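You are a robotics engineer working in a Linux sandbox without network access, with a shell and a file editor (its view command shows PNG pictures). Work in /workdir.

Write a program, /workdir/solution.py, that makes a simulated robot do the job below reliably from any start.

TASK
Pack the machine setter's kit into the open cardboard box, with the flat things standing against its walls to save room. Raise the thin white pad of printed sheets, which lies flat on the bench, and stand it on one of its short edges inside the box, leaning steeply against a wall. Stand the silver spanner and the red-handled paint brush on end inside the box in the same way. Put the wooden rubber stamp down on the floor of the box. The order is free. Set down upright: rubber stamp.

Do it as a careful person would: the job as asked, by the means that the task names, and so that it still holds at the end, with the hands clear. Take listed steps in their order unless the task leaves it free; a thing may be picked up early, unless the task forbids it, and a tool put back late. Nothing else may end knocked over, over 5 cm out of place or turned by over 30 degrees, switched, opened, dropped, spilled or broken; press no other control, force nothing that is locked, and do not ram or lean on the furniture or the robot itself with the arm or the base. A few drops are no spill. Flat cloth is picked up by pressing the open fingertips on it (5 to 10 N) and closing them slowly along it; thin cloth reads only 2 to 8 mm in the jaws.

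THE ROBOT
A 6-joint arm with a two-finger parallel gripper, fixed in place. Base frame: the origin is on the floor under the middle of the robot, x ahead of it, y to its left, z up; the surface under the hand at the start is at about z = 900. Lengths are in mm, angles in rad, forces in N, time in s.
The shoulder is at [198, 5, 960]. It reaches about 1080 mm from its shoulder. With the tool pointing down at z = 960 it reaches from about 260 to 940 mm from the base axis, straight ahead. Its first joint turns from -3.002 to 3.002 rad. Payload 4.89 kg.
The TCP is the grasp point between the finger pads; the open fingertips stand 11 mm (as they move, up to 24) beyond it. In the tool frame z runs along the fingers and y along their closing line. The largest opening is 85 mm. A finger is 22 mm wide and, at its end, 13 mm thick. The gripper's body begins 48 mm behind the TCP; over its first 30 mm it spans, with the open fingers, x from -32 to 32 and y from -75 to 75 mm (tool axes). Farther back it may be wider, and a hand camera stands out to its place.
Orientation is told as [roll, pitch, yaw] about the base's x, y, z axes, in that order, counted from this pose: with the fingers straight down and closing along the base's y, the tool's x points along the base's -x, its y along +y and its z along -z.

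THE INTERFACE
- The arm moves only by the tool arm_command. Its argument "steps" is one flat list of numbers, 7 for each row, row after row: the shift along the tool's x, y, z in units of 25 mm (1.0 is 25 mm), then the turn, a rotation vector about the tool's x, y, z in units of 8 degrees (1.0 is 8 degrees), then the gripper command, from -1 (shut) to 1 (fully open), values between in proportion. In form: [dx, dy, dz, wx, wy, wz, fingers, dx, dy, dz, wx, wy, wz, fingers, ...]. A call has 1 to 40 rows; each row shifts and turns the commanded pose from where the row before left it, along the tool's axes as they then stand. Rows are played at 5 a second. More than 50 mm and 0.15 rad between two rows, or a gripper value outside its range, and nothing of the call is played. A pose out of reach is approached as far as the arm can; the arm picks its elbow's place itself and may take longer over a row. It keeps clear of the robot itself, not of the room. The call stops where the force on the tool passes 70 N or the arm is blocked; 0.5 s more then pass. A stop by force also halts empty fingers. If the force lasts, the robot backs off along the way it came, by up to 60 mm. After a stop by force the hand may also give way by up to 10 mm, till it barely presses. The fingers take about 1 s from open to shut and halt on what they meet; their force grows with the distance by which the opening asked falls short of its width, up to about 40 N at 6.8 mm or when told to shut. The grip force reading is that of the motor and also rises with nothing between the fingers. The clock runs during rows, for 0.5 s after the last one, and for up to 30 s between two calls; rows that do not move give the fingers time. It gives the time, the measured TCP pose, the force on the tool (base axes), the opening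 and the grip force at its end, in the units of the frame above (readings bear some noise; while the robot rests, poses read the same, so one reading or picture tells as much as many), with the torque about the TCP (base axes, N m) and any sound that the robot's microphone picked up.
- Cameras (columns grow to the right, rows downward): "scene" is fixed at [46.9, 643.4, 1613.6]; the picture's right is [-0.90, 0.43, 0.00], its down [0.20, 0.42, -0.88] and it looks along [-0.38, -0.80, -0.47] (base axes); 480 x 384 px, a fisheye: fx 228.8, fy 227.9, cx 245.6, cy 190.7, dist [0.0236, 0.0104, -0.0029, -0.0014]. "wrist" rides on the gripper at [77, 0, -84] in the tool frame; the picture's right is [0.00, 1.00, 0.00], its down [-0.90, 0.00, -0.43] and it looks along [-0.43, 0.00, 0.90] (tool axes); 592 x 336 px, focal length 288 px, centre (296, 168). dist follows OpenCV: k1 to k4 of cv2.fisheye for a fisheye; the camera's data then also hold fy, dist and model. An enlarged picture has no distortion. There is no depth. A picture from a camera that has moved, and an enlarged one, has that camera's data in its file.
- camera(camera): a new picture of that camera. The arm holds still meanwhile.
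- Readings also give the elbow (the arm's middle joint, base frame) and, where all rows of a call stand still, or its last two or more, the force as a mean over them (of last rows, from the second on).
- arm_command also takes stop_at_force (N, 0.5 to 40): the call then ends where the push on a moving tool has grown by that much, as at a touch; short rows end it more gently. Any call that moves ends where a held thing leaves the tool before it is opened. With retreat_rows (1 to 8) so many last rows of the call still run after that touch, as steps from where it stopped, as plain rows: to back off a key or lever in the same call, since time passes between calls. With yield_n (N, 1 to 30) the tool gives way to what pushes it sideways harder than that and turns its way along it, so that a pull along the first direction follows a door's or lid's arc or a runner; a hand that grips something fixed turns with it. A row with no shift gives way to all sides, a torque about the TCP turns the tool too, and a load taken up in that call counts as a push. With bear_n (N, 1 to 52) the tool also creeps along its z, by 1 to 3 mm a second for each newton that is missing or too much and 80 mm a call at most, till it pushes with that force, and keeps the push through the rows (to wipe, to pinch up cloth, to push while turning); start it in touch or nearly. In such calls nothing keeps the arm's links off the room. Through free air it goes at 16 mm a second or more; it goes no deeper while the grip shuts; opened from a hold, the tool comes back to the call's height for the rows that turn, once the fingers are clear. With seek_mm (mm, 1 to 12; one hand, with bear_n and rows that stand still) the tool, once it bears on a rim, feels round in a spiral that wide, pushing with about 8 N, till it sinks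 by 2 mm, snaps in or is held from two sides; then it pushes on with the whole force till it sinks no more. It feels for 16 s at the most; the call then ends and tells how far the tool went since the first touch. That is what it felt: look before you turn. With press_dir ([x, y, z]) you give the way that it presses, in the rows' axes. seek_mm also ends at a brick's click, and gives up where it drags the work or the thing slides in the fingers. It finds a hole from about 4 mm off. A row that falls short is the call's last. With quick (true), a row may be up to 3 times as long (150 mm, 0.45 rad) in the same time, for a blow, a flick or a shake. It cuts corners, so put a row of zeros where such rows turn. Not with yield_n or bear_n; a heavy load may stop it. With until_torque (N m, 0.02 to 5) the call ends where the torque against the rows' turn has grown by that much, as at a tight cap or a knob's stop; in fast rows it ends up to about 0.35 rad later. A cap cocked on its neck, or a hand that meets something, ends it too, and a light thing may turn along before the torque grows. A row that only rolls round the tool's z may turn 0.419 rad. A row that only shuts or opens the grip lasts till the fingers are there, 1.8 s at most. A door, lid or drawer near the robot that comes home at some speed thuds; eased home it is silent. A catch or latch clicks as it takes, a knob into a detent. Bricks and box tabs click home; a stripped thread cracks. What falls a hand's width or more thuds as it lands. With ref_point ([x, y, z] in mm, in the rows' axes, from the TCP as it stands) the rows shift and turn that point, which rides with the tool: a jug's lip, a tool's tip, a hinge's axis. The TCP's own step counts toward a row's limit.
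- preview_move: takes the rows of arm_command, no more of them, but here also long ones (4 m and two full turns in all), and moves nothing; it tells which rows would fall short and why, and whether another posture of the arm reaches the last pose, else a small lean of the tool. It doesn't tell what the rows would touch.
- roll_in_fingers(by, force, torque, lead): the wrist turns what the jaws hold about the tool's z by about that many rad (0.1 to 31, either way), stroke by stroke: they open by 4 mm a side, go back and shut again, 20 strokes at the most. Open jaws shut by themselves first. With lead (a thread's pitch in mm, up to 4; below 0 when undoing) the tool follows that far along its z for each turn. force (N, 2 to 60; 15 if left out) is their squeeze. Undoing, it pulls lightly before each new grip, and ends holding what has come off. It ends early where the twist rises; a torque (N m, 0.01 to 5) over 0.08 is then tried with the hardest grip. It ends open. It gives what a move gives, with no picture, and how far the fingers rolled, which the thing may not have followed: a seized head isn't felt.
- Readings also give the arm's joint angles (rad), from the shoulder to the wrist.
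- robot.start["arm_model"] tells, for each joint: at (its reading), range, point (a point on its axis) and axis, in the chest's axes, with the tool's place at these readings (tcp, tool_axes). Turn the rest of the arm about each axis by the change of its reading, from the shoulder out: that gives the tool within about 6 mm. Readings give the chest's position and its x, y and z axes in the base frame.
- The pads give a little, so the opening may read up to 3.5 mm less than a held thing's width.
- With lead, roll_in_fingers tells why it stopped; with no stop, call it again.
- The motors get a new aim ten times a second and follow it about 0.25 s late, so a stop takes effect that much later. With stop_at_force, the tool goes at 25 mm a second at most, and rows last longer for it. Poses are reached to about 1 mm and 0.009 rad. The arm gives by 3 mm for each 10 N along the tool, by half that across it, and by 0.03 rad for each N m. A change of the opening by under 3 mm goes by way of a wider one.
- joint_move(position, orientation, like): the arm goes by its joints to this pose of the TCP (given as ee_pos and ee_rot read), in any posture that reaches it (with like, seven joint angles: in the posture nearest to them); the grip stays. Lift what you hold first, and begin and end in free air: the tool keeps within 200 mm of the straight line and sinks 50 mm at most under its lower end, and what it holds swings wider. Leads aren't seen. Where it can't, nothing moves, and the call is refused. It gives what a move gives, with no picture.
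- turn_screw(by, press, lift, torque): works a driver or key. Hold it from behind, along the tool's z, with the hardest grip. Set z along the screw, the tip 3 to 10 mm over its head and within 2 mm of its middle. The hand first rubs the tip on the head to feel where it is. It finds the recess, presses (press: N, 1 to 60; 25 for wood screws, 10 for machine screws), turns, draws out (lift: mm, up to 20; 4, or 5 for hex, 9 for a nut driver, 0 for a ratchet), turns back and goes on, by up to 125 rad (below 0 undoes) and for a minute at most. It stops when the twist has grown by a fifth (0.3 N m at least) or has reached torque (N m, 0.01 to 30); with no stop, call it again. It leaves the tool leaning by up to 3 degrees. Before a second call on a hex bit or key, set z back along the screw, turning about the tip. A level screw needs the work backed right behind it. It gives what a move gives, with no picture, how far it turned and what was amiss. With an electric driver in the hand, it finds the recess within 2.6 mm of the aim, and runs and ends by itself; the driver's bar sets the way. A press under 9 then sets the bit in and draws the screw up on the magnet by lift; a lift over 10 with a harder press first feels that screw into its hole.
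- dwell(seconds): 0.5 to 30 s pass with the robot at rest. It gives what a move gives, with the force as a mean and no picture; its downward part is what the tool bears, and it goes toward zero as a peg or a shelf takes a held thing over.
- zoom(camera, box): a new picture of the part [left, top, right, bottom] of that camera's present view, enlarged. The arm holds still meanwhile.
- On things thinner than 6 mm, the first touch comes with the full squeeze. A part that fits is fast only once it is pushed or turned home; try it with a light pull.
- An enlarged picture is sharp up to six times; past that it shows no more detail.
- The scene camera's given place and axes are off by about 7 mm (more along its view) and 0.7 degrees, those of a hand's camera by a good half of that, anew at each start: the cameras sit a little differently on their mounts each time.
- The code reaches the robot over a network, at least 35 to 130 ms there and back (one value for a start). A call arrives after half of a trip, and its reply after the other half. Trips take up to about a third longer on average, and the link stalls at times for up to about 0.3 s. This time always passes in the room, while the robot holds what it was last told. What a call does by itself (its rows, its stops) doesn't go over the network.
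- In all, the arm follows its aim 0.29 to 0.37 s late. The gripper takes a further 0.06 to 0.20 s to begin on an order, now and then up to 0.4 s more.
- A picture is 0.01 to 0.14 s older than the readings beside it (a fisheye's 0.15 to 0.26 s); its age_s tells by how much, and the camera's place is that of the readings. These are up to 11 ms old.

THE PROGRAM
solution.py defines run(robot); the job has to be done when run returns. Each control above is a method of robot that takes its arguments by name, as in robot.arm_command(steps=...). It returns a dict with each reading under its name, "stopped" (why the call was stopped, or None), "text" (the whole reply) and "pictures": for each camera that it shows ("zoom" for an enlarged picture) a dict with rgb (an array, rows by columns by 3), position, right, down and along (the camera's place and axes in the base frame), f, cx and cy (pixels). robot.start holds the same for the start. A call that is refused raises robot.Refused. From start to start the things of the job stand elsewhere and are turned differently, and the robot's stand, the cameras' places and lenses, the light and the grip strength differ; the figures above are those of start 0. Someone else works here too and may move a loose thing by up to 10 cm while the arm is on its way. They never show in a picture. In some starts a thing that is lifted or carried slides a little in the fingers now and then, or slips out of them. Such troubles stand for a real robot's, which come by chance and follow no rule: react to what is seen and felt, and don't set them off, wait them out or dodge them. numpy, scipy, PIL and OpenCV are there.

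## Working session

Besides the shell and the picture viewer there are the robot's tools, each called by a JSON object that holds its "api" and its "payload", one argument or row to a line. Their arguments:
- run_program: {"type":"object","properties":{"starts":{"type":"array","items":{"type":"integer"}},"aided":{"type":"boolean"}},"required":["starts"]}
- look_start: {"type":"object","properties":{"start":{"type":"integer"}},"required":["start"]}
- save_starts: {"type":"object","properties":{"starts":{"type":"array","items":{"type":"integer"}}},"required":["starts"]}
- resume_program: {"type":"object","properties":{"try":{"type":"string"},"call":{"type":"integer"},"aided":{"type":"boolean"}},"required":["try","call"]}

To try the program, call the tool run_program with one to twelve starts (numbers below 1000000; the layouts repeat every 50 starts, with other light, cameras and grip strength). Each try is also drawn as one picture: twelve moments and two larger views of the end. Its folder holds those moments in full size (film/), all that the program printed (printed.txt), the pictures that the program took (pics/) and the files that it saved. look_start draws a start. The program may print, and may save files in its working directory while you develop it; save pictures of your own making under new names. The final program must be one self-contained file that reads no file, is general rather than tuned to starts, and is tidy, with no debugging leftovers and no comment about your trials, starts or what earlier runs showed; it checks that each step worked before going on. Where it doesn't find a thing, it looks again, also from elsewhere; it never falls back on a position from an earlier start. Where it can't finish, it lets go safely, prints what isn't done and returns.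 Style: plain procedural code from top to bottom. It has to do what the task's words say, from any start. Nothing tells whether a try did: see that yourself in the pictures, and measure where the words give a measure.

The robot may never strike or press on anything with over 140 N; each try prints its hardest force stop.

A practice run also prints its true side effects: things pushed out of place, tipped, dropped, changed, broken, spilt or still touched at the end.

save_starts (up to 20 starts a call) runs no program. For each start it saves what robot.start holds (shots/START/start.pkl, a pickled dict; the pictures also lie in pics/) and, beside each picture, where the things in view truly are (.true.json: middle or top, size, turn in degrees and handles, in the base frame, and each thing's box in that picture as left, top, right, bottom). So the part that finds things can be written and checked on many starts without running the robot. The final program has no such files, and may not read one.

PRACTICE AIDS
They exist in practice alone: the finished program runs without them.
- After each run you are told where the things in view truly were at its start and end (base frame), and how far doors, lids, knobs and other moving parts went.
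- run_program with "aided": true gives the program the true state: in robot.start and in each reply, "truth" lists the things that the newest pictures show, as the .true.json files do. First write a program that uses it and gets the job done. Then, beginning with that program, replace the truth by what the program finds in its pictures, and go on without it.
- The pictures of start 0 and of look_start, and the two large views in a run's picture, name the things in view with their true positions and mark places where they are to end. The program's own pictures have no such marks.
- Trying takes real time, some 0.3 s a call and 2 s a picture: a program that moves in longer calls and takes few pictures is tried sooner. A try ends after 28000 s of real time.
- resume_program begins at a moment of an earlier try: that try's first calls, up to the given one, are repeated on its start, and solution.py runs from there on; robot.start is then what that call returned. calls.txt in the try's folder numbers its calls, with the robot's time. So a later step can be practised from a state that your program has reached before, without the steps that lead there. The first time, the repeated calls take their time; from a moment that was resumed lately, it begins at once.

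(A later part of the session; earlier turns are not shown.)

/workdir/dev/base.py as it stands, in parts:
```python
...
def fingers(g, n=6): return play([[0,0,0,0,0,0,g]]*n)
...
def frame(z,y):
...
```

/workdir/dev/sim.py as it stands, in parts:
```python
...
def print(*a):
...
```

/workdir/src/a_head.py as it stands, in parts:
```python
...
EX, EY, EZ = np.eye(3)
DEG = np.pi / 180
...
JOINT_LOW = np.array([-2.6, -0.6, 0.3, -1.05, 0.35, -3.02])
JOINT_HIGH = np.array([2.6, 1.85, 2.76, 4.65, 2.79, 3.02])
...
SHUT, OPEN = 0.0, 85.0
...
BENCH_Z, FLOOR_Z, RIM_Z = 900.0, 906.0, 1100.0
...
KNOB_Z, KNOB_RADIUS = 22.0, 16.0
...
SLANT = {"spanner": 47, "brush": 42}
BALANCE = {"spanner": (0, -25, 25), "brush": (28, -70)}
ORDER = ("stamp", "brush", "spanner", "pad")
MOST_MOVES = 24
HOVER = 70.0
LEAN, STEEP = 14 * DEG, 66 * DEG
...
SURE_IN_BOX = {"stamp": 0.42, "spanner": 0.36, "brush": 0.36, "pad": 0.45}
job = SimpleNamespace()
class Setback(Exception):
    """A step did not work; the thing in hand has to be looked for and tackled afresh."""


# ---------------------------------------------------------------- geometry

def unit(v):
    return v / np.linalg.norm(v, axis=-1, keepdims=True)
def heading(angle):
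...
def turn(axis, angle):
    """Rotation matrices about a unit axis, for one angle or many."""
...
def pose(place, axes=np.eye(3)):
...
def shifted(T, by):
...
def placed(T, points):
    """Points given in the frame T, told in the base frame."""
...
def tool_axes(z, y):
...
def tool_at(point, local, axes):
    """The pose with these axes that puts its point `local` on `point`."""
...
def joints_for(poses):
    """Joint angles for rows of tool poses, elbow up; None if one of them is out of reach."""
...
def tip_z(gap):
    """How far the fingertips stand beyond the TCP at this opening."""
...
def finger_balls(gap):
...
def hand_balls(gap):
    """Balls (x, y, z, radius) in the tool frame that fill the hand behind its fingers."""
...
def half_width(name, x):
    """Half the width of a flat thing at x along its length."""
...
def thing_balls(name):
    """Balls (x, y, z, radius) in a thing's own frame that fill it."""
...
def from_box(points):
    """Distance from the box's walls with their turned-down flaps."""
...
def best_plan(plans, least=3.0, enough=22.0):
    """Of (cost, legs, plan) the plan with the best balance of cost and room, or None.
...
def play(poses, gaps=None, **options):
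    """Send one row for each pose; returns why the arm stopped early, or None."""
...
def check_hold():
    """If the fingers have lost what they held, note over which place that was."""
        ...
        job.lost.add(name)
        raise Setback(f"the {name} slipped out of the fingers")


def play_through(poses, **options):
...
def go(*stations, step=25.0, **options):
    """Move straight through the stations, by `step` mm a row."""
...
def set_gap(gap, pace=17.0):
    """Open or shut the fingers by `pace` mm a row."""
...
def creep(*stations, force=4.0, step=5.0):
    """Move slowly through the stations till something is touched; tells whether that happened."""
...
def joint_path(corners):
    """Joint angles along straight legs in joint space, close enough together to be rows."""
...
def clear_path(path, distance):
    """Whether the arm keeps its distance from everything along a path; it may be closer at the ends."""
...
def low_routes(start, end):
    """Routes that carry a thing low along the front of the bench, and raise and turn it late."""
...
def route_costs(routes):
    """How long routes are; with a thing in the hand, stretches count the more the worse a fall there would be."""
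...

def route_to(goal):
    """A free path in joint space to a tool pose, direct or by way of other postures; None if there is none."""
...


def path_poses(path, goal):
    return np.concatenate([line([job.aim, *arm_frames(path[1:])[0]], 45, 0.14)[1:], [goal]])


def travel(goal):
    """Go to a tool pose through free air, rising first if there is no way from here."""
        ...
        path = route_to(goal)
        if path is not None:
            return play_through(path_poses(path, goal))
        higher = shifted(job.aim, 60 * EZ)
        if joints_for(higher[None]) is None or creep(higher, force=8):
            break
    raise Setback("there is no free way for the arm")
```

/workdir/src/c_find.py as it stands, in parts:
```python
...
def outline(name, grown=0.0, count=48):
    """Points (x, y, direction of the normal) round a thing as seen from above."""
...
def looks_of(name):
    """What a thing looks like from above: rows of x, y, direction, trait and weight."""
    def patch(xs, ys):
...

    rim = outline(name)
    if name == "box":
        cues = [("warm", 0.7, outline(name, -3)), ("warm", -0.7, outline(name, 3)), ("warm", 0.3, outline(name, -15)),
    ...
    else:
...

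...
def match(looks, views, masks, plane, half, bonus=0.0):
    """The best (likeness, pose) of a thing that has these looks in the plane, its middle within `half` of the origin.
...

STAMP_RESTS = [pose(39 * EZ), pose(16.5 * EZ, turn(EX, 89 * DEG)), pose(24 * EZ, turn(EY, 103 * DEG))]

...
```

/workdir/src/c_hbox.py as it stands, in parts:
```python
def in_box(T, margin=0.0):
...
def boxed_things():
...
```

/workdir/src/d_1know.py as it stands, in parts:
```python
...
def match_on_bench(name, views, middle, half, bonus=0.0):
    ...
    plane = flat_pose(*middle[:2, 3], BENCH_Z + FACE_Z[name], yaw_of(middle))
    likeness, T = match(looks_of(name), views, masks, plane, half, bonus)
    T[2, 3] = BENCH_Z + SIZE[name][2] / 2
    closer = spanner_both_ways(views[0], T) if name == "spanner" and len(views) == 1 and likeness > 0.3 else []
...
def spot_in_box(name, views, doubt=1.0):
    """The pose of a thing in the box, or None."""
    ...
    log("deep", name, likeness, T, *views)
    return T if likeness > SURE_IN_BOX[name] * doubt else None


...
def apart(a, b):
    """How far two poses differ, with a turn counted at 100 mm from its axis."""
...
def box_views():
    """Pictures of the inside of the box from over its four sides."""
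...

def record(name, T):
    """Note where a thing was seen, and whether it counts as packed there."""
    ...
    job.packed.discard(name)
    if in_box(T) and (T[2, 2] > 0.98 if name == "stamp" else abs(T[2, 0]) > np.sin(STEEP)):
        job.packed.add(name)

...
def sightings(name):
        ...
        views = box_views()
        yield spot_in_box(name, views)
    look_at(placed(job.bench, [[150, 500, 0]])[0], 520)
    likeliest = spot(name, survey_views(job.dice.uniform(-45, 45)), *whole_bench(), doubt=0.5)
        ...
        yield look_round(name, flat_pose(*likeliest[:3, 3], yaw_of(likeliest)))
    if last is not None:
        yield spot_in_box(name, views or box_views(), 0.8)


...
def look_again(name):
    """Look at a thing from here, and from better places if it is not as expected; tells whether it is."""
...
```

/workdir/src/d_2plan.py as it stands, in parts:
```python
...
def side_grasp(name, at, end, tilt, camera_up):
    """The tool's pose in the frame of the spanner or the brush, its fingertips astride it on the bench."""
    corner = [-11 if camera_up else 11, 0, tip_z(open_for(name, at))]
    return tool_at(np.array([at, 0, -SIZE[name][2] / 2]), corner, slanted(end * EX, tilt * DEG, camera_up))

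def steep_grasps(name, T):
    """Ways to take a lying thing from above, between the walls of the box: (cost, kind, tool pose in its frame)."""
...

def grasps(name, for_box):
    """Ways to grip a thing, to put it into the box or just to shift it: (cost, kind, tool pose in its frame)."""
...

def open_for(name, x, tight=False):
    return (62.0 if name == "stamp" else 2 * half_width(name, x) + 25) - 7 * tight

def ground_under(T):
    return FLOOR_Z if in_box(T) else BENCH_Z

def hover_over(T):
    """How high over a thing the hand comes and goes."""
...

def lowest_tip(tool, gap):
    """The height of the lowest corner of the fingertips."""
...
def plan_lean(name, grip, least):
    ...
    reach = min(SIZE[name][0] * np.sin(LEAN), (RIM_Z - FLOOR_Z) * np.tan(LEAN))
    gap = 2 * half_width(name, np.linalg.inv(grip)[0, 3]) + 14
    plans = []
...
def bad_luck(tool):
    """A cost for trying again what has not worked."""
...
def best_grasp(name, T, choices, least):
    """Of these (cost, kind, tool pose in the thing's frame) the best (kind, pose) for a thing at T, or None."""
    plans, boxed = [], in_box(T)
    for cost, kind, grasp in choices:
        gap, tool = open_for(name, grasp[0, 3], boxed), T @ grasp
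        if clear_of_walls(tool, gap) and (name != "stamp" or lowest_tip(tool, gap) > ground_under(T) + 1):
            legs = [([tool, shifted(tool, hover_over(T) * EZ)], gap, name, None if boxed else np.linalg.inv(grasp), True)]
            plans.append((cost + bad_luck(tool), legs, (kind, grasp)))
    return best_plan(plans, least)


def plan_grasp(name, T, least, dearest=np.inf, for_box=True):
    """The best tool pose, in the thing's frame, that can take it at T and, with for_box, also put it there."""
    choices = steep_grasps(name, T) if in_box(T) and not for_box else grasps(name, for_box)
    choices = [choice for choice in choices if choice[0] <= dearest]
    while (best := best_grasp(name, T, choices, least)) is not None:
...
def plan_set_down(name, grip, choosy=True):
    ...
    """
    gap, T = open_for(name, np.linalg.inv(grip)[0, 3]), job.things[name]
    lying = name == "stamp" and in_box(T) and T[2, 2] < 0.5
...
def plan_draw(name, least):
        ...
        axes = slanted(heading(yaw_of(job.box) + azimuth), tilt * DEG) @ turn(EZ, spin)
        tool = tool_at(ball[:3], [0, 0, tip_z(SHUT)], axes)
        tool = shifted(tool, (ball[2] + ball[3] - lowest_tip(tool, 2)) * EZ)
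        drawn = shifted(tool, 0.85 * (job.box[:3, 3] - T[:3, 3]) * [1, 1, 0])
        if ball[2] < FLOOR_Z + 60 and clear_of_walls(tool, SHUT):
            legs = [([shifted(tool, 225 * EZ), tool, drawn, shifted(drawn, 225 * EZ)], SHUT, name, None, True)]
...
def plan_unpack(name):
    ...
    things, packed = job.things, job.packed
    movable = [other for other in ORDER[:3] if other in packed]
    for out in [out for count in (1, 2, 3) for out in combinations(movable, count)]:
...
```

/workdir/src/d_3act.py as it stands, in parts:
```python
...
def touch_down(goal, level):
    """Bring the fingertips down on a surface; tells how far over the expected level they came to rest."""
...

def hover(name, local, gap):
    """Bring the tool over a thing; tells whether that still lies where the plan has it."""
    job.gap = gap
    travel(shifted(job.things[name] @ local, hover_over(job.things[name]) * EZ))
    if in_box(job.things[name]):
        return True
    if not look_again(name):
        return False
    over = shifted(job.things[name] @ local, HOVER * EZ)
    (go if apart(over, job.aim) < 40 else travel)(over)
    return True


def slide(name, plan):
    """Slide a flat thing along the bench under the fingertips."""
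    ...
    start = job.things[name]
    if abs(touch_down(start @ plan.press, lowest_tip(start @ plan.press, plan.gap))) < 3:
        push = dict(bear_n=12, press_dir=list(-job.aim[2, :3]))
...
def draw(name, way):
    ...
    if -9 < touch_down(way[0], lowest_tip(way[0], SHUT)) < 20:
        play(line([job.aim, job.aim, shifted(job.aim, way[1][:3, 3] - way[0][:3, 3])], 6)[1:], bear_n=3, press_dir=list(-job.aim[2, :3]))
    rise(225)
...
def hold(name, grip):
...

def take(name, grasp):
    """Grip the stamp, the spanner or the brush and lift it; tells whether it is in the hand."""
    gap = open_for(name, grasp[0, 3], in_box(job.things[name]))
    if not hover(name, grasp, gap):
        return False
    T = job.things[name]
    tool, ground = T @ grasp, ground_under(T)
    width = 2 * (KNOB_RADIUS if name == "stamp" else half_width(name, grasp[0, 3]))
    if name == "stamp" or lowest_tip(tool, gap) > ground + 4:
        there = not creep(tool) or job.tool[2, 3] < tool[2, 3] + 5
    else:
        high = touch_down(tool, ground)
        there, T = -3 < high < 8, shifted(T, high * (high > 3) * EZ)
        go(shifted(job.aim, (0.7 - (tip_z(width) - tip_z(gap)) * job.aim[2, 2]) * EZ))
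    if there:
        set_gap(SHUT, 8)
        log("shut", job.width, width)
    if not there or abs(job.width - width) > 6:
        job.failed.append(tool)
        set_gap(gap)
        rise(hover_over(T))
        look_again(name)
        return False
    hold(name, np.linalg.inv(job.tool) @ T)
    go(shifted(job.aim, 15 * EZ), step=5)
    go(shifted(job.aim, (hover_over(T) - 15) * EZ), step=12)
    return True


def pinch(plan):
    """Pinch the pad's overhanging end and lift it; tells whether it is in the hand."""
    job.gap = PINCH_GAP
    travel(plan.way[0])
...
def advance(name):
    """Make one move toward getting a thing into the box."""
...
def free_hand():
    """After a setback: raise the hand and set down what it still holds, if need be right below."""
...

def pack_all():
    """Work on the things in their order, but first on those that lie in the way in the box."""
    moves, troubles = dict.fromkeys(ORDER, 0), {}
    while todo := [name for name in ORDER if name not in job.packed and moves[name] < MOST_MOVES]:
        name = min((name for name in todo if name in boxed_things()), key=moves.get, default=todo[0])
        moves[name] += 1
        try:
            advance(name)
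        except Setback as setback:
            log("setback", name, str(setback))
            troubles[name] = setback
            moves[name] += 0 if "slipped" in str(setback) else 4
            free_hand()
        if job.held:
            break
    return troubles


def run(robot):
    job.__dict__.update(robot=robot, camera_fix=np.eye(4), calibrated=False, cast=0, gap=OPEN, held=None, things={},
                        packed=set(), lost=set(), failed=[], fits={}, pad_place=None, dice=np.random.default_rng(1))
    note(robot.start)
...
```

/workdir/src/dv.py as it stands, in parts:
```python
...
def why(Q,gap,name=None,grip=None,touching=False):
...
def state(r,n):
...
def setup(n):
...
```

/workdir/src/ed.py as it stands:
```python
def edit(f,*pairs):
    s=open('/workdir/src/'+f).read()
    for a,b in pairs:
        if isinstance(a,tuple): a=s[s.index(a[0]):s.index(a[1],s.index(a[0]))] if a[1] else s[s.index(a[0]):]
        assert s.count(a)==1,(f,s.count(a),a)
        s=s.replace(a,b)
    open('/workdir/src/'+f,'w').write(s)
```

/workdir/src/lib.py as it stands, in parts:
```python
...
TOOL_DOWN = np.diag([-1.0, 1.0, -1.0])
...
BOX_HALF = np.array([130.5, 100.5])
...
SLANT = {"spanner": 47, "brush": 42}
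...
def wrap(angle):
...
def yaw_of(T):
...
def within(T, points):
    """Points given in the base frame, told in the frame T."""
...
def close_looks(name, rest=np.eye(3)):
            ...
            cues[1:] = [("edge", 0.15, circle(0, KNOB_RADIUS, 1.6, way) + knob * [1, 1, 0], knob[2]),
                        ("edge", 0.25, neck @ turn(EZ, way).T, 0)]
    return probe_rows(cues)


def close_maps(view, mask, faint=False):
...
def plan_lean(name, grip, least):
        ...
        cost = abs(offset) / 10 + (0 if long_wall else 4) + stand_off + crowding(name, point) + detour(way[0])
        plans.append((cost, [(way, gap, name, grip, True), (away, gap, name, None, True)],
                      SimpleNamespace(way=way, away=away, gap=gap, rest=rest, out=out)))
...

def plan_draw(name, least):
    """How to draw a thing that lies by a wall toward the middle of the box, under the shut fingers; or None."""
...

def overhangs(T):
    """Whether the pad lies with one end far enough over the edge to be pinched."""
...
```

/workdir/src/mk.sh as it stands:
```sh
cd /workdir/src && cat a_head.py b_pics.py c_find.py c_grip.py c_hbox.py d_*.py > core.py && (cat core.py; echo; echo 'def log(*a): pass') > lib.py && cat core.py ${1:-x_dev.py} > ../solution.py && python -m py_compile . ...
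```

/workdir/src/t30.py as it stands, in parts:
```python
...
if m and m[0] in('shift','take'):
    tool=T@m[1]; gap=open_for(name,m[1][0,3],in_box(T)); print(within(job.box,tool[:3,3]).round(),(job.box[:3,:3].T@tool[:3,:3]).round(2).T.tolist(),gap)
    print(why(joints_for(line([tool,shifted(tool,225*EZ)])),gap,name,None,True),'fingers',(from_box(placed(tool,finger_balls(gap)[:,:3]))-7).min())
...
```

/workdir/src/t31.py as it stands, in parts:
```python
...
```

View /workdir/tmp.png

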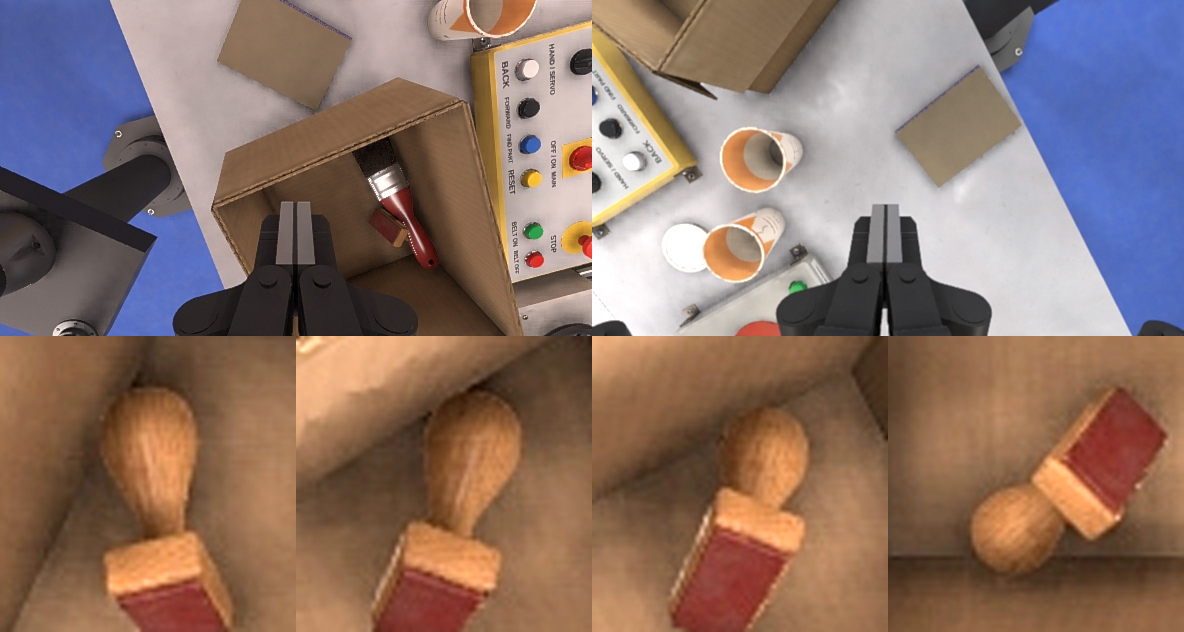

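```bash
cd /workdir/src; cat > /tmp/e1.py <<'EOF'
import sys; sys.path.insert(0,'/workdir/src')
from ed import edit
edit('a_head.py',
('ORDER = ("stamp", "brush", "spanner", "pad")','ORDER = ("stamp", "brush", "pad", "spanner")'),
('"brush": (28, -70)}','"brush": (28, -38, -70)}'),
(('def route_to(','def path_poses('),'''def first_clear(routes, distance):
    """The cheapest of these routes on which the arm keeps its distance, or None."""
    routes = routes[np.argsort(route_costs(routes))]
    return next((route for route in routes if clear_path(joint_path(route), distance)), None)


def improved(route, distance):
    """A cheaper route than this one, found by shifting its corners at random."""
    for spread in np.geomspace(0.3, 0.04, 10):
        routes = np.repeat(route[None], 120, 0)
        routes[:, 1:3] += job.dice.normal(0, spread, (120, 2, 6)) * (job.dice.uniform(size=(120, 2, 6)) < 0.5)
        routes[:, 1:3] = np.clip(routes[:, 1:3], JOINT_LOW, JOINT_HIGH)
        better = first_clear(np.concatenate([routes[route_costs(routes) < route_costs(route[None])], [route]]), distance)
        route = route if better is None else better
    return route


def route_to(goal):
    """A free path in joint space to a tool pose, direct or by way of other postures; None if there is none."""
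    start, end = job.joints, joints_for(goal[None])[0]
    routes = [np.linspace(start, end, 4)] + (list(low_routes(start, end)) if job.held else [])
    for spread in np.linspace(0.05, 0.7, 500):
        shares = np.sort(job.dice.uniform(0, 1, (2, 1)), 0) + job.dice.normal(0, spread / 2, (2, 6))
        bulge = job.dice.normal(0, spread, (job.dice.integers(1, 3), 6)) * [0.3, 0.6, 0.6, 0.8, 0.5, 0.3]
        corners = start + np.clip(shares, 0, 1) * (end - start) + bulge
        routes.append([start, *np.clip(corners, JOINT_LOW, JOINT_HIGH), end])
    for distance in (22, 12, 4):
        route = first_clear(np.array(routes), distance)
        if route is not None:
            return joint_path(improved(route, distance) if job.held else route)
    return None


'''),
('''        if path is not None:
            return play_through(path_poses(path, goal))
        higher''','''        if path is not None:
            stopped = play(path_poses(path, goal))
            check_hold()
            if stopped is None:
                return
            if stopped == "out of reach":
                continue
            raise Setback(f"the arm was stopped: {stopped}")
        higher'''))
edit('c_find.py',
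('''    rim = outline(name)
    if name == "box":''','''    rim = outline(name.split()[0])
    if name == "pad back":
        card = patch(range(-60, 61, 20), range(-40, 41, 20))
        cues = [("edge", 0.55, rim), ("warm", 0.35, card), ("warm", -0.5, outline("pad", 7)), ("busy", -0.6, card)]
    elif name == "box":'''),
('pose(24 * EZ, turn(EY, 103 * DEG))','pose(22 * EZ, turn(EY, 108 * DEG))'))
edit('c_hbox.py',
('''                        ("edge", 0.25, neck @ turn(EZ, way).T, 0)]
''','''                        ("edge", 0.25, neck @ turn(EZ, way).T, 0)]
        if rest[2, 2] < -0.1:
            cues += [("red", 0.03, [point * [1, 1, 0]], point[2]) for point in block((-22, -8, 6), (-8, 8), [-39]) @ rest.T]
'''))
edit('d_1know.py',
('''    likeness, T = match(looks_of(name), views, masks, plane, half, bonus)
''','''    faces = ("pad", "pad back") if name == "pad" else (name,)
    likeness, T = max((match(looks_of(face), views, masks, plane, half, bonus) for face in faces), key=lambda entry: entry[0])
'''),
('''        yield spot_in_box(name, views)
    look_at''','''        yield spot_in_box(name, views, 0.85 if in_box(last) else 1.0)
    look_at'''),
('''    if last is not None:
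        yield spot_in_box(name, views or box_views(), 0.8)
''','''    if last is not None:
        yield spot_in_box(name, views or box_views(), 0.8)
'''),
('''    return T if likeness > SURE_IN_BOX[name] * doubt else None
''','''    return T if likeness > SURE_IN_BOX[name] * (1.0 if stands_well(name, T) else doubt) else None
'''),
('''def record(name, T):''','''def stands_well(name, T):
    return in_box(T) and (T[2, 2] > 0.98 if name == "stamp" else abs(T[2, 0]) > np.sin(STEEP))


def record(name, T):'''),
('''    if in_box(T) and (T[2, 2] > 0.98 if name == "stamp" else abs(T[2, 0]) > np.sin(STEEP)):
        job.packed''','''    if stands_well(name, T):
        job.packed'''))
edit('d_2plan.py',
('''    corner = [-11 if camera_up else 11, 0, tip_z(open_for(name, at))]''','''    corner = [-11 if camera_up else 11, 0, tip_z(2 * half_width(name, at) + 25)]'''),
(('def steep_grasps(','def grasps('),'''def holding_places(name, T):
    """Where fingers from above can hold a thing in the box: (cost, point, closing direction), in its frame."""
    if name == "spanner":
        return [(abs(x) / 6, x * EX, EY) for x in (0, -25, 25, -45, 45)]
    if name == "brush":
        return [(cost, x * EX, EY) for cost, x in ((0, 28), (6, -38), (10, -70))]
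    if T[2, 2] > 0.9:
        return [(0, KNOB_Z * EZ, heading(angle)) for angle in np.arange(4) * np.pi / 4]
    places = [(0, KNOB_Z * EZ, unit(np.cross(T[2, :3], EZ))), (3, -28 * EZ, EX)]
    places += [(3, x * EX - 28 * EZ, across) for x, across in product((-22, 22), (EY, EZ)) if x * T[2, 0] > -5]
    return [place for place in places if abs(T[2, :3] @ place[2]) < 0.45]


def steep_grasps(name, T):
    """Ways to take a thing from above, between the walls of the box: (cost, kind, tool pose in its frame)."""
    for (cost, point, across), side in product(holding_places(name, T), (1, -1)):
        rolls = (0, 12, -12, 22, -22) if point[2] == KNOB_Z else (0,)
        across = side * across if name == "stamp" else unit(np.cross(T[2, :3], side * EX))
        down = unit(across * (across @ T[2, :3]) - T[2, :3])
        for pitch, roll in product((0, 12, -12, 24, -24, 34, -34), rolls):
            grasp = pose(point, tool_axes(down, across) @ turn(EX, roll * DEG) @ turn(EY, pitch * DEG))
            gap = open_for(name, grasp, True)
            grasp = grasp @ pose((9 - tip_z(gap)) * EZ)
            short = max(FLOOR_Z + 1.5 * (name == "stamp") - lowest_tip(T @ grasp, gap), 0)
            yield cost + abs(pitch) / 8 + abs(roll) / 2 + short / 2 * (name == "stamp"), None, shifted(grasp, short * T[2, :3])


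'''),
(('def open_for(','def ground_under('),'''def grip_width(name, grasp):
    """How wide a thing is between the fingers of a tool that has this pose in its frame."""
    if name != "stamp":
        return 2 * half_width(name, placed(grasp, [[0, 0, 10]])[0, 0])
    return 2 * KNOB_RADIUS if grasp[2, 3] > -12 else np.array([62, 32, 21])[np.abs(grasp[:3, 1]).argmax()]


def open_for(name, grasp, tight=False):
    return grip_width(name, grasp) + (18 if tight else 30 if name == "stamp" else 25)


'''),
(('def hover_over(','def lowest_tip('),'''def approach(T, grasp):
    """The tool's way down to a grasp; in the box the last of it runs along the fingers."""
    tool = T @ grasp
    near = tool @ pose(-22 * EZ)
    return [shifted(near, 205 * EZ), near, tool] if in_box(T) else [shifted(tool, HOVER * EZ), tool]


def clear_of_walls(tool, gap, margin):
    balls = np.vstack([finger_balls(gap), hand_balls(gap)])
    return np.min(from_box(placed(tool, balls[:, :3])) - balls[:, 3]) > margin


def clear_of_thing(name, grasp, gap):
    """Whether the open hand keeps off the thing that it is to grip."""
    balls, hand = thing_balls(name), np.vstack([finger_balls(gap), hand_balls(gap)])
    distances = np.linalg.norm(placed(grasp, hand[:, :3])[:, None] - balls[:, :3], axis=-1)
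    return np.min(distances - hand[:, 3:] - balls[:, 3]) > 0


'''),
('''    gap = 2 * half_width(name, np.linalg.inv(grip)[0, 3]) + 14''','''    gap = grip_width(name, np.linalg.inv(grip)) + 14'''),
(('''    plans, boxed = [], in_box(T)''','def plan_grasp('),'''    plans, boxed = [], in_box(T)
    margin = min(least, 4) if boxed and not stands_well(name, T) else -1
    for cost, kind, grasp in choices:
        gap, tool = open_for(name, grasp, boxed), T @ grasp
        if name == "stamp" and (lowest_tip(tool, gap) < ground_under(T) + 1 or boxed and not clear_of_thing(name, grasp, gap)):
            continue
        if clear_of_walls(tool, gap, margin):
            legs = [(approach(T, grasp), gap, name, None if boxed else np.linalg.inv(grasp), True)]
            plans.append((cost + bad_luck(tool), legs, (kind, grasp)))
    return best_plan(plans, least)


'''),
('''    gap, T = open_for(name, np.linalg.inv(grip)[0, 3]), job.things[name]''','''    gap, T = min(open_for(name, np.linalg.inv(grip)), OPEN), job.things[name]'''),
('''        tool = tool_at(ball[:3], [0, 0, tip_z(SHUT)], axes)
        tool = shifted(tool, (ball[2] + ball[3] - lowest_tip(tool, 2)) * EZ)
''','''        corner = np.array([-11, -6, 0]) * np.sign(np.round(axes[2], 2)) + tip_z(SHUT) * EZ
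        tool = tool_at(ball[:3] + ball[3] * EZ, corner, axes)
'''),
('clear_of_walls(tool, SHUT):','clear_of_walls(tool, SHUT, least):'),
('[other for other in ORDER[:3] if other in packed]','[other for other in ORDER if other in packed - {"pad"}]'),
)
edit('d_3act.py',
(('def hover(','def slide('),'''def hover(name, local, gap):
    """Bring the tool over a thing; tells whether that still lies where the plan has it."""
    job.gap = gap
    travel(approach(job.things[name], local)[0])
    if in_box(job.things[name]):
        return True
    if not look_again(name):
        return False
    over = approach(job.things[name], local)[0]
    (go if apart(over, job.aim) < 40 else travel)(over)
    return True


'''),
('''    if abs(touch_down(start @ plan.press, lowest_tip(start @ plan.press, plan.gap))) < 3:''','''    if -3 < touch_down(start @ plan.press, lowest_tip(start @ plan.press, plan.gap)) < 14:'''),
('''way[1][:3, 3] - way[0][:3, 3])], 6)''','''way[1][:3, 3] - way[0][:3, 3])], 3)'''),
(('def take(','def pinch('),'''def take(name, grasp):
    """Grip the stamp, the spanner or the brush and lift it; tells whether it is in the hand."""
    gap, width = open_for(name, grasp, in_box(job.things[name])), grip_width(name, grasp)
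    if not hover(name, grasp, gap):
        return False
    T = job.things[name]
    way, ground = approach(T, grasp), ground_under(T)
    if len(way) > 2 and creep(way[1]):
        there = False
    elif name == "stamp" or lowest_tip(way[-1], gap) > ground + 4:
        there = not creep(way[-1]) or apart(job.tool, way[-1]) < 6
    else:
        high = touch_down(way[-1], ground)
        there, T = -3 < high < 8, shifted(T, high * (high > 3) * EZ)
        go(shifted(job.aim, (0.7 - (tip_z(width) - tip_z(gap)) * job.aim[2, 2]) * EZ))
    if there:
        set_gap(SHUT, 8)
        log("shut", job.width, width)
    if not there or abs(job.width - width) > 6:
        log("miss", there, job.tool[2, 3] - way[-1][2, 3], job.reply["ft_force"])
        job.failed.append(way[-1])
        set_gap(gap)
        go(*[tool for tool in way[::-1] if tool[2, 3] > job.aim[2, 3] + 3] or way[:1], step=12)
        look_again(name)
        return False
    hold(name, np.linalg.inv(job.tool) @ T)
    go(way[1] if len(way) > 2 else shifted(job.aim, 15 * EZ), step=5)
    go(way[0], step=12)
    return True


'''),
(('def pack_all(','def run('),'''def pack_all():
    """Work on the things in their order; first on those that lie in the box, last on those that gave trouble."""
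    moves, setbacks, troubles = dict.fromkeys(ORDER, 0), dict.fromkeys(ORDER, 0), {}
    while not job.held:
        todo = [name for name in ORDER if name not in job.packed and moves[name] < MOST_MOVES and setbacks[name] < 4]
        strays = sorted(set(todo) & boxed_things(), key=lambda name: (setbacks[name], moves[name] // 4, -job.things[name][2, 3]))
        if not todo:
            break
        name = strays[0] if strays else min(todo, key=setbacks.get)
        moves[name] += 1
        try:
            advance(name)
        except Setback as setback:
            log("setback", name, str(setback))
            troubles[name] = setback
            setbacks[name] += not isinstance(setback, Slip)
            free_hand()
    return troubles


'''))
edit('a_head.py',('raise Setback(f"the {name} slipped','raise Slip(f"the {name} slipped'),
('''tackled afresh."""
''','''tackled afresh."""


class Slip(Setback):
    """The fingers have lost what they held."""
'''))
EOF
python /tmp/e1.py; sh mk.sh; sed -i 's/open_for(name,m\[1\]\[0,3\],in_box(T))/open_for(name,m[1],in_box(T))/' t30.py; python t30.py 029_start111 52 stamp; python t30.py 029_start111 216 stamp;  python t30.py 029_start123 146 spanner; python t30.py 029_start134 85 brush; python t31.py
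```

```text
thing [-12. -57.  23.] [[0.94, -0.33, 0.0], [0.01, 0.02, 1.0], [-0.33, -0.94, 0.02]] set()
shift 0.5276968479156494
[-15. -73.  35.] [[0.16, 0.82, -0.55], [0.92, -0.32, -0.21], [-0.35, -0.47, -0.81]] 55.0
box 14 row 3/17 [  0.  32. -34.  19.] at [216. -50.  98.] total 14 fingers 0.018880183466990275
thing [66. 70. 31.] [[-0.16, -0.15, -0.97], [-0.69, 0.73, 0.0], [0.71, 0.67, -0.22]] set()
draw 15.522831916809082
[37. 51. 95.] [[0.62, 0.62, 0.47], [0.71, -0.71, -0.0], [0.33, 0.33, -0.88]]
box 7 row 2/16 [  0. -63. -44.  13.] at [360.  14. 164.] total 7
thing [-45. -72.  11.] [[0.98, 0.22, 0.0], [-0.22, 0.97, -0.11], [-0.03, 0.1, 0.99]] {'stamp', 'pad', 'brush'}
None 43.39921736717224
unpack None 262.3923017978668
thing [-18. 556.   8.] [[-0.42, 0.91, 0.0], [-0.91, -0.42, 0.0], [0.0, 0.0, 1.0]] {'stamp'}
slide 1.372328281402588
[0.67 0.02 2.58 3.57 2.16 1.93] [[-0.86  0.15  1.03  1.08  1.48  2.31]] 1 [-0.03798725 -0.99927822  0.        ]
34 [[466.0, 269.0, 984.0], [541.0, 129.0, 997.0], [554.0, 81.0, 1018.0], [500.0, 61.0, 1117.0], [478.0, 16.0, 1217.0], [508.0, -170.0, 1207.0]] 1.0344060758949618 14.370706796646118
36 [[466.0, 269.0, 984.0], [484.0, 435.0, 988.0], [544.0, 300.0, 1072.0], [470.0, 196.0, 1194.0], [509.0, 58.0, 1222.0], [532.0, -119.0, 1218.0]] 1.0344060758949618 8.862701416015625
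31 [[466.0, 269.0, 984.0], [572.0, 196.0, 987.0], [533.0, 87.0, 1066.0], [490.0, 73.0, 1217.0], [528.0, -92.0, 1218.0], [505.0, -269.0, 1205.0]] 1.0344060758949618 4.8033998012542725
33 [[466.0, 269.0, 984.0], [535.0, 350.0, 1011.0], [526.0, 231.0, 1134.0], [484.0, 133.0, 1224.0], [534.0, -33.0, 1224.0], [523.0, -211.0, 1212.0]] 1.0344060758949618 8.518104553222656Traceback (most recent call last):
  File "/tmp/e1.py", line 59, in <module>
    edit('c_hbox.py',
    ~~~~^^^^^^^^^^^^^
    ('''                        ("edge", 0.25, neck @ turn(EZ, way).T, 0)]
    ^^^^^^^^^^^^^^^^^^^^^^^^^^^^^^^^^^^^^^^^^^^^^^^^^^^^^^^^^^^^^^^^^^^^^^
    ...<2 lines>...
                cues += [("red", 0.03, [point * [1, 1, 0]], point[2]) for point in block((-22, -8, 6), (-8, 8), [-39]) @ rest.T]
                ^^^^^^^^^^^^^^^^^^^^^^^^^^^^^^^^^^^^^^^^^^^^^^^^^^^^^^^^^^^^^^^^^^^^^^^^^^^^^^^^^^^^^^^^^^^^^^^^^^^^^^^^^^^^^^^^
    '''))
    ^^^^^
  File "/workdir/src/ed.py", line 5, in edit
    assert s.count(a)==1,(f,s.count(a),a)
           ^^^^^^^^^^^^^
AssertionError: ('c_hbox.py', 0, '                        ("edge", 0.25, neck @ turn(EZ, way).T, 0)]\n')
```

```bash
cd /workdir/src; python - <<'EOF'
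s=open('/tmp/e1.py').read()
head=s[:s.index("edit('a_head.py',")]
rest=s[s.index("edit('c_hbox.py',"):].replace("edit('c_hbox.py',","edit('c_grip.py',",1)
exec(head+rest)
EOF
sh mk.sh; python t30.py 029_start111 52 stamp; python t30.py 029_start111 216 stamp;  python t30.py 029_start134 85 brush; timeout 100 python t30.py 029_start123 146 spanner
```

```text
thing [-12. -57.  23.] [[0.94, -0.33, 0.0], [0.01, 0.02, 1.0], [-0.33, -0.94, 0.02]] set()
shift 0.11667323112487793
[-26. -22.  36.] [[0.93, -0.32, 0.21], [-0.33, -0.94, 0.02], [0.19, -0.08, -0.98]] 39
box 9 row 0/17 [  0.  63. -44.  13.] at [199.  31.  80.] total 9 fingers 43.85867214941768
thing [66. 70. 31.] [[-0.16, -0.15, -0.97], [-0.69, 0.73, 0.0], [0.71, 0.67, -0.22]] set()
shift 2.7600793838500977
[46. 51. 69.] [[-0.66, -0.63, -0.41], [-0.69, 0.73, 0.0], [0.3, 0.28, -0.91]] 50
box 2 row 0/17 link28 at [152.  40. 245.] total 2 fingers 12.698356537705962
thing [-18. 556.   8.] [[-0.42, 0.91, 0.0], [-0.91, -0.42, 0.0], [0.0, 0.0, 1.0]] {'stamp'}
slide 1.287968397140503
thing [-45. -72.  11.] [[0.98, 0.22, 0.0], [-0.22, 0.97, -0.11], [-0.03, 0.1, 0.99]] {'pad', 'stamp', 'brush'}
None 3.8922364711761475
unpack None 11.472306728363037
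```

```bash
cd /workdir/src; python - <<'EOF'
from ed import edit
edit('d_2plan.py',('''gap, name, None if boxed else np.linalg.inv(grasp), True)]''','''gap, name, None, True)]'''))
EOF
sh mk.sh; python t30.py 029_start134 85 brush; cat > t32.py <<'EOF'
from dv import *
from lib import *
import lib, collections
r,n,name=sys.argv[1:4]
state(r,n)
for o in sys.argv[4:]: job.things.pop(o); job.packed.discard(o)
bp=lib.best_plan
def spy(plans,least=3,enough=22):
    c=collections.Counter()
    for cost,legs,p in sorted(plans,key=lambda e:e[0])[:60]:
        w=why(joints_for(line(legs[0][0])),*legs[0][1:]).split(' row ')
        c[w[0].split()[0]+(' '+w[1].split(' ',1)[1].split(' at')[0] if len(w)>1 else '')]+=1
    print(len(plans),c.most_common(5)); return bp(plans,least,enough)
lib.best_plan=spy
print(plan_grasp(name,job.things[name],0,for_box=False) is not None, plan_draw(name,0) is not None)
EOF
python t32.py 029_start123 146 spanner stamp brush;  python t32.py 029_start123 146 spanner stamp brush pad
```

```text
thing [-18. 556.   8.] [[-0.42, 0.91, 0.0], [-0.91, -0.42, 0.0], [0.0, 0.0, 1.0]] {'stamp'}
take 0.9918649196624756
[ 13. 488.  23.] [[-0.34, 0.74, 0.57], [0.91, 0.42, 0.0], [-0.24, 0.52, -0.82]] 51.98012849054878
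bench 31 row 0/17 [  0. -31. -34.  19.] at [193. 418.  50.] total 31 fingers 329.99754792433646
0 []
56 [('box [ 82.   0. -97.  22.]', 27), ('box link24', 11), ('box [   0.    0. -180.   44.]', 10), ('box [  0.  63. -44.  13.]', 4), ('box link25', 2)]
False False
0 []
56 [('box [ 82.   0. -97.  22.]', 27), ('box link24', 11), ('box [   0.    0. -180.   44.]', 10), ('box [  0.  63. -44.  13.]', 4), ('box link25', 2)]
False False
```

```bash
cd /workdir/src; python - <<'EOF'
from ed import edit
edit('d_2plan.py',(('def plan_draw(','def overhangs('),'''def fingertip_on(point, axes):
    """The pose with these axes in which the lowest part of the shut fingertips is at a point."""
    return tool_at(point, np.array([-11, -6, 0]) * np.sign(np.round(axes[2], 2)) + tip_z(SHUT) * EZ, axes)


def plan_draw(name, least):
    """How to draw a thing that lies by a wall toward the middle of the box, under the shut fingers; or None."""
    T, balls = job.things[name], thing_balls(name)
    balls = moved_balls(T, balls[:8] if name == "stamp" else balls[np.abs(balls[:, 1]) < 10][::2] * [1, 0, 1, 1])
    inward = (job.box[:3, 3] - T[:3, 3]) * [1, 1, 0]
    angles = yaw_of(job.box) + np.arange(8) * np.pi / 4
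    plans = []
    for ball, tilt, azimuth, spin in product(balls[balls[:, 2] < FLOOR_Z + 60], (0, 10, 18, 28), angles, angles):
        tipping, upright = np.cross(heading(azimuth), EZ), tool_axes(-EZ, heading(spin))
        start = fingertip_on(ball[:3] + ball[3] * EZ, turn(tipping, tilt * DEG) @ upright)
        if (tilt or azimuth == angles[0]) and clear_of_walls(start, SHUT, least):
            cost = tilt / 5 + np.linalg.norm(ball[:2] - T[:2, 3]) / 6 + (balls[:, 2].max() - ball[2]) / 2 + bad_luck(start)
            for share, left in product((0.9, 0.7, 0.45), (1, 0.3)):
                end = fingertip_on(ball[:3] + ball[3] * EZ + share * inward, turn(tipping, left * tilt * DEG) @ upright)
                if clear_of_walls(end, SHUT, least):
                    legs = [([shifted(start, 225 * EZ), start, end, shifted(end, 225 * EZ)], SHUT, name, None, True)]
                    plans.append((cost + 20 * (1 - share) + 2 * (1 - left), legs, [start, end]))
                    break
    return best_plan(sorted(plans, key=lambda plan: plan[0])[:250], least, 14)


'''))
edit('d_3act.py',('''        play(line([job.aim, job.aim, shifted(job.aim, way[1][:3, 3] - way[0][:3, 3])], 3)[1:], bear_n=3, press_dir=list(-job.aim[2, :3]))
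''','''        end = shifted(way[1], job.aim[:3, 3] - way[0][:3, 3])
        play(line([job.aim, job.aim, end], 3)[1:], bear_n=3, press_dir=list(-job.aim[2, :3]))
'''))
EOF
sh mk.sh; cat > t33.py <<'EOF'
from dv import *
from lib import *
K=int(sys.argv[1]); names=sys.argv[2].split(',')
for n in sys.argv[3:]:
    setup(n); job.dice=np.random.default_rng(1); job.aim=pose([200,-500,1300],TOOL_DOWN); rng=np.random.default_rng(int(n))
    for name in ORDER:
        if name in names:
            keep=dict(job.things),set(job.packed); res=[]; t0=time.time()
            while len(res)<K:
                job.things,job.packed,job.failed=dict(keep[0]),set(keep[1]),[]
                rest=STAMP_RESTS[rng.choice([1,1,2])][:3,:3] if name=='stamp' else np.eye(3)
                balls=moved_balls(pose([0,0,0],rest),thing_balls(name))
                T=resting_in_box(balls,np.array([[*rng.uniform(-1,1,2)*BOX_HALF,rng.uniform(-3.14,3.14),0,0,0]]))[0]@pose([0,0,0],rest)
                b=moved_balls(T,thing_balls(name))
                if (from_box(b[:,:3])-b[:,3]).min()<-4 or (from_others(b[:,:3],name)-b[:,3]).min()<-1: continue
                job.things[name]=T; s=''; p0=within(job.box,T[:3,3])[:2].round().tolist(),round(np.degrees(wrap(np.arctan2(*(T[:2,2] if name=='stamp' else T[:2,0])[::-1])-yaw_of(job.box))))
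                for _ in range(9):
                    m=next_move(name)
                    if m is None:
                        u=plan_unpack(name)
                        if u is None: s+=f'NONE{p0}'; break
                        s+='u'+u[0][:2]+' '; job.packed.discard(u[0]); job.things.pop(u[0])
                    elif m[0]=='draw':
                        s+='d'; job.things[name]=shifted(job.things[name],(m[1][1][:3,3]-m[1][0][:3,3])*[1,1,0]); job.failed.append(m[1][0])
                    else:
                        s+=m[0][0].upper()
                        if m[0]=='shift' and plan_set_down(name,np.linalg.inv(m[1])) is None: s+='!'
                        break
                res.append(s)
            print(n,name,' | '.join(res),round(time.time()-t0),flush=True)
            job.things,job.packed=keep; job.failed=[]
        next_move(name) if name in SLANT else None
        grip=pad_grip(1) if name=='pad' else np.linalg.inv(next(g for c,k,g in sorted(grasps(name,True),key=lambda e:e[0]) if plan_place(name,np.linalg.inv(g),5) is not None))
        job.things[name]=(plan_place(name,grip,7) or plan_place(name,grip,3)).rest; job.packed.add(name)
EOF
(timeout 550 python t33.py 6 stamp,brush,spanner 9 27 20 23 43 > /tmp/a.txt 2>&1 &  timeout 550 python t33.py 6 stamp,brush,spanner 12 17 5 0 28 > /tmp/b.txt 2>&1; wait); cat /tmp/a.txt /tmp/b.txt
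```

```text
9 stamp S | dS | S | NONE([-107.0, -60.0], 119) | S | S 10
9 brush ddS | dS | dS | dS | dS | ddS 33
9 spanner ust dS | ust dS | dust S | dS | ust ubr dS | dS 96
27 stamp S | NONE([89.0, 58.0], -176) | S | S | S | S 16
27 brush ddS | dS | dS | ddS | dS | ddS 50
27 spanner ddS | dS | dust S | NONE([-108.0, 10.0], -101) | S | dS 88
20 stamp S | S | S | S | dS | S 11
20 brush dS | ddS | dS | ddS | ddS | ddS 57
20 spanner S | ubr ddS | NONE([-114.0, -16.0], -93) | ust ubr dS | ust dS | ubr dS 133
23 stamp S | S | S | S | S | S 9
23 brush dS | dS | dS | dS | dS | dS 21
12 stamp NONE([88.0, -61.0], 155) | dS | dS | S | S | dS 17
12 brush ddS | dS | ddS | dS | ddS | ddS 39
12 spanner ubr dS | ust dS | ust dS | ust dS | dS | ust ddS 103
17 stamp S | S | NONE([62.0, -72.0], -179) | S | S | dS 11
17 brush dS | dS | ddS | dS | dS | dS 33
17 spanner dS | dS | ust dS | S | dS | ddust dS 88
5 stamp S | S | NONE([-87.0, 59.0], -35) | dS | S | dS 17
5 brush dS | ddS | ddS | dS | dS | dS 40
5 spanner dS | S | ubr ddS | ust dS | ust dS | ust dS 73
0 stamp dS | dS | S | dS | NONE([-85.0, 73.0], 15) | S 14
0 brush dS | dS | ddS | dS | dS | ddS 43
```

```bash
cd /workdir/src; python - <<'EOF'
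from ed import edit
edit('d_2plan.py',('''    balls = moved_balls(T, balls[:8] if name == "stamp" else balls[np.abs(balls[:, 1]) < 10][::2] * [1, 0, 1, 1])
''','''    balls = moved_balls(T, np.delete(balls, (8, 9), 0) if name == "stamp" else balls[np.abs(balls[:, 1]) < 10][::2] * [1, 0, 1, 1])
    covered = (np.linalg.norm(balls[:, None, :2] - balls[:, :2], axis=-1) < 14) & (balls[:, 2] > balls[:, None, 2] + 8)
    balls = balls[~covered.any(1) & (balls[:, 2] < FLOOR_Z + 60)]
'''),('product(balls[balls[:, 2] < FLOOR_Z + 60], (0, 10','product(balls, (0, 10'),
('''/ 6 + (balls[:, 2].max() - ball[2]) / 2 + bad_luck(start)''','''/ 6 + 5 * (ball[3] == KNOB_RADIUS) + bad_luck(start)'''))
EOF
sh mk.sh; (timeout 500 python t33.py 14 stamp 9 27 20 23 43 > /tmp/a.txt 2>&1 &  timeout 500 python t33.py 14 stamp 12 17 5 0 28 > /tmp/b.txt 2>&1; wait); cat /tmp/a.txt /tmp/b.txt
```

```text
9 stamp S | dS | S | NONE([-107.0, -60.0], 119) | S | S | dS | dS | S | S | dS | S | dS | dS 41
27 stamp S | dS | dS | S | S | S | NONE([-115.0, -31.0], 97) | dS | S | dS | dS | S | S | dS 83
20 stamp S | S | S | S | dS | S | S | S | NONE([-94.0, -71.0], -44) | S | S | S | S | dS 31
23 stamp S | S | S | S | S | S | dS | dS | dS | S | S | S | S | S 40
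43 stamp dS | S | S | dS | dS | dS | S | NONE([-116.0, -59.0], 94) | S | dS | S | S | dS | dS 40
12 stamp dS | dS | dS | S | S | dS | dS | dS | dS | S | dS | S | S | S 77
17 stamp S | S | dS | S | S | dS | S | S | dS | S | S | S | NONE([107.0, -68.0], -68) | S 60
5 stamp S | S | dS | dS | S | dS | dS | dS | dS | S | S | S | dS | S 50
0 stamp dS | dS | S | dS | NONE([-85.0, 73.0], 15) | S | S | S | S | dS | S | S | S | S 33
28 stamp dS | dS | S | dS | S | dS | S | S | dS | dS | S | dS | S | dS 93
```

```bash
cd /workdir; ls; ls src; wc -l src/*.py | tail -60; cat src/mk.sh
```

```text
__pycache__
data
dev
pics
runs
shots
sol_015.py
solution.py
src
start0
tmp.png
tmp_mast.png
a_head.py
b_pics.py
c_find.py
c_grip.py
c_hbox.py
core.py
d_1know.py
d_2plan.py
d_3act.py
dv.py
ed.py
lg.sh
lib.py
mk.sh
prep.py
st.py
t.py
t10.py
t11.py
t12.py
t13.py
t14.py
t15.py
t16.py
t17.py
t18.py
t19.py
t20.py
t21.py
t22.py
t23.py
t24.py
t25.py
t26.py
t27.py
t28.py
t29.py
t3.py
t30.py
t31.py
t32.py
t33.py
t4.py
t5.py
t6.py
t7.py
t8.py
t9.py
v1.py
v10.py
v11.py
v2.py
v3.py
v4.py
v5.py
v6.py
v7.py
v8.py
v9.py
x_dev.py
x_drift.py
x_drop.py
x_drop0.py
x_hand.py
x_mast.py
x_prev.py
x_probe.py
x_res.py
x_survey.py
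   296 src/d_3act.py
    46 src/dv.py
     7 src/ed.py
  2176 src/lib.py
    13 src/prep.py
    19 src/st.py
    10 src/t.py
    13 src/t10.py
    24 src/t11.py
    16 src/t12.py
    15 src/t13.py
    14 src/t14.py
    14 src/t15.py
    13 src/t16.py
     9 src/t17.py
    18 src/t18.py
    12 src/t19.py
    27 src/t20.py
    17 src/t21.py
     6 src/t22.py
    11 src/t23.py
    14 src/t24.py
    14 src/t25.py
    18 src/t26.py
    17 src/t27.py
    20 src/t28.py
    24 src/t29.py
    16 src/t3.py
    14 src/t30.py
     8 src/t31.py
    15 src/t32.py
    34 src/t33.py
     6 src/t4.py
    17 src/t5.py
    19 src/t6.py
    21 src/t7.py
     7 src/t8.py
     7 src/t9.py
    20 src/v1.py
    11 src/v10.py
    14 src/v11.py
    10 src/v2.py
    18 src/v3.py
    13 src/v4.py
     7 src/v5.py
     9 src/v6.py
    14 src/v7.py
    17 src/v8.py
    13 src/v9.py
    80 src/x_dev.py
    17 src/x_drift.py
    16 src/x_drop.py
    21 src/x_drop0.py
    20 src/x_hand.py
    20 src/x_mast.py
    22 src/x_prev.py
    42 src/x_probe.py
    15 src/x_res.py
    14 src/x_survey.py
  7512 total
cd /workdir/src && cat a_head.py b_pics.py c_find.py c_grip.py c_hbox.py d_*.py > core.py && (cat core.py; echo; echo 'def log(*a): pass') > lib.py && cat core.py ${1:-x_dev.py} > ../solution.py && python -m py_compile ../solution.py
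```

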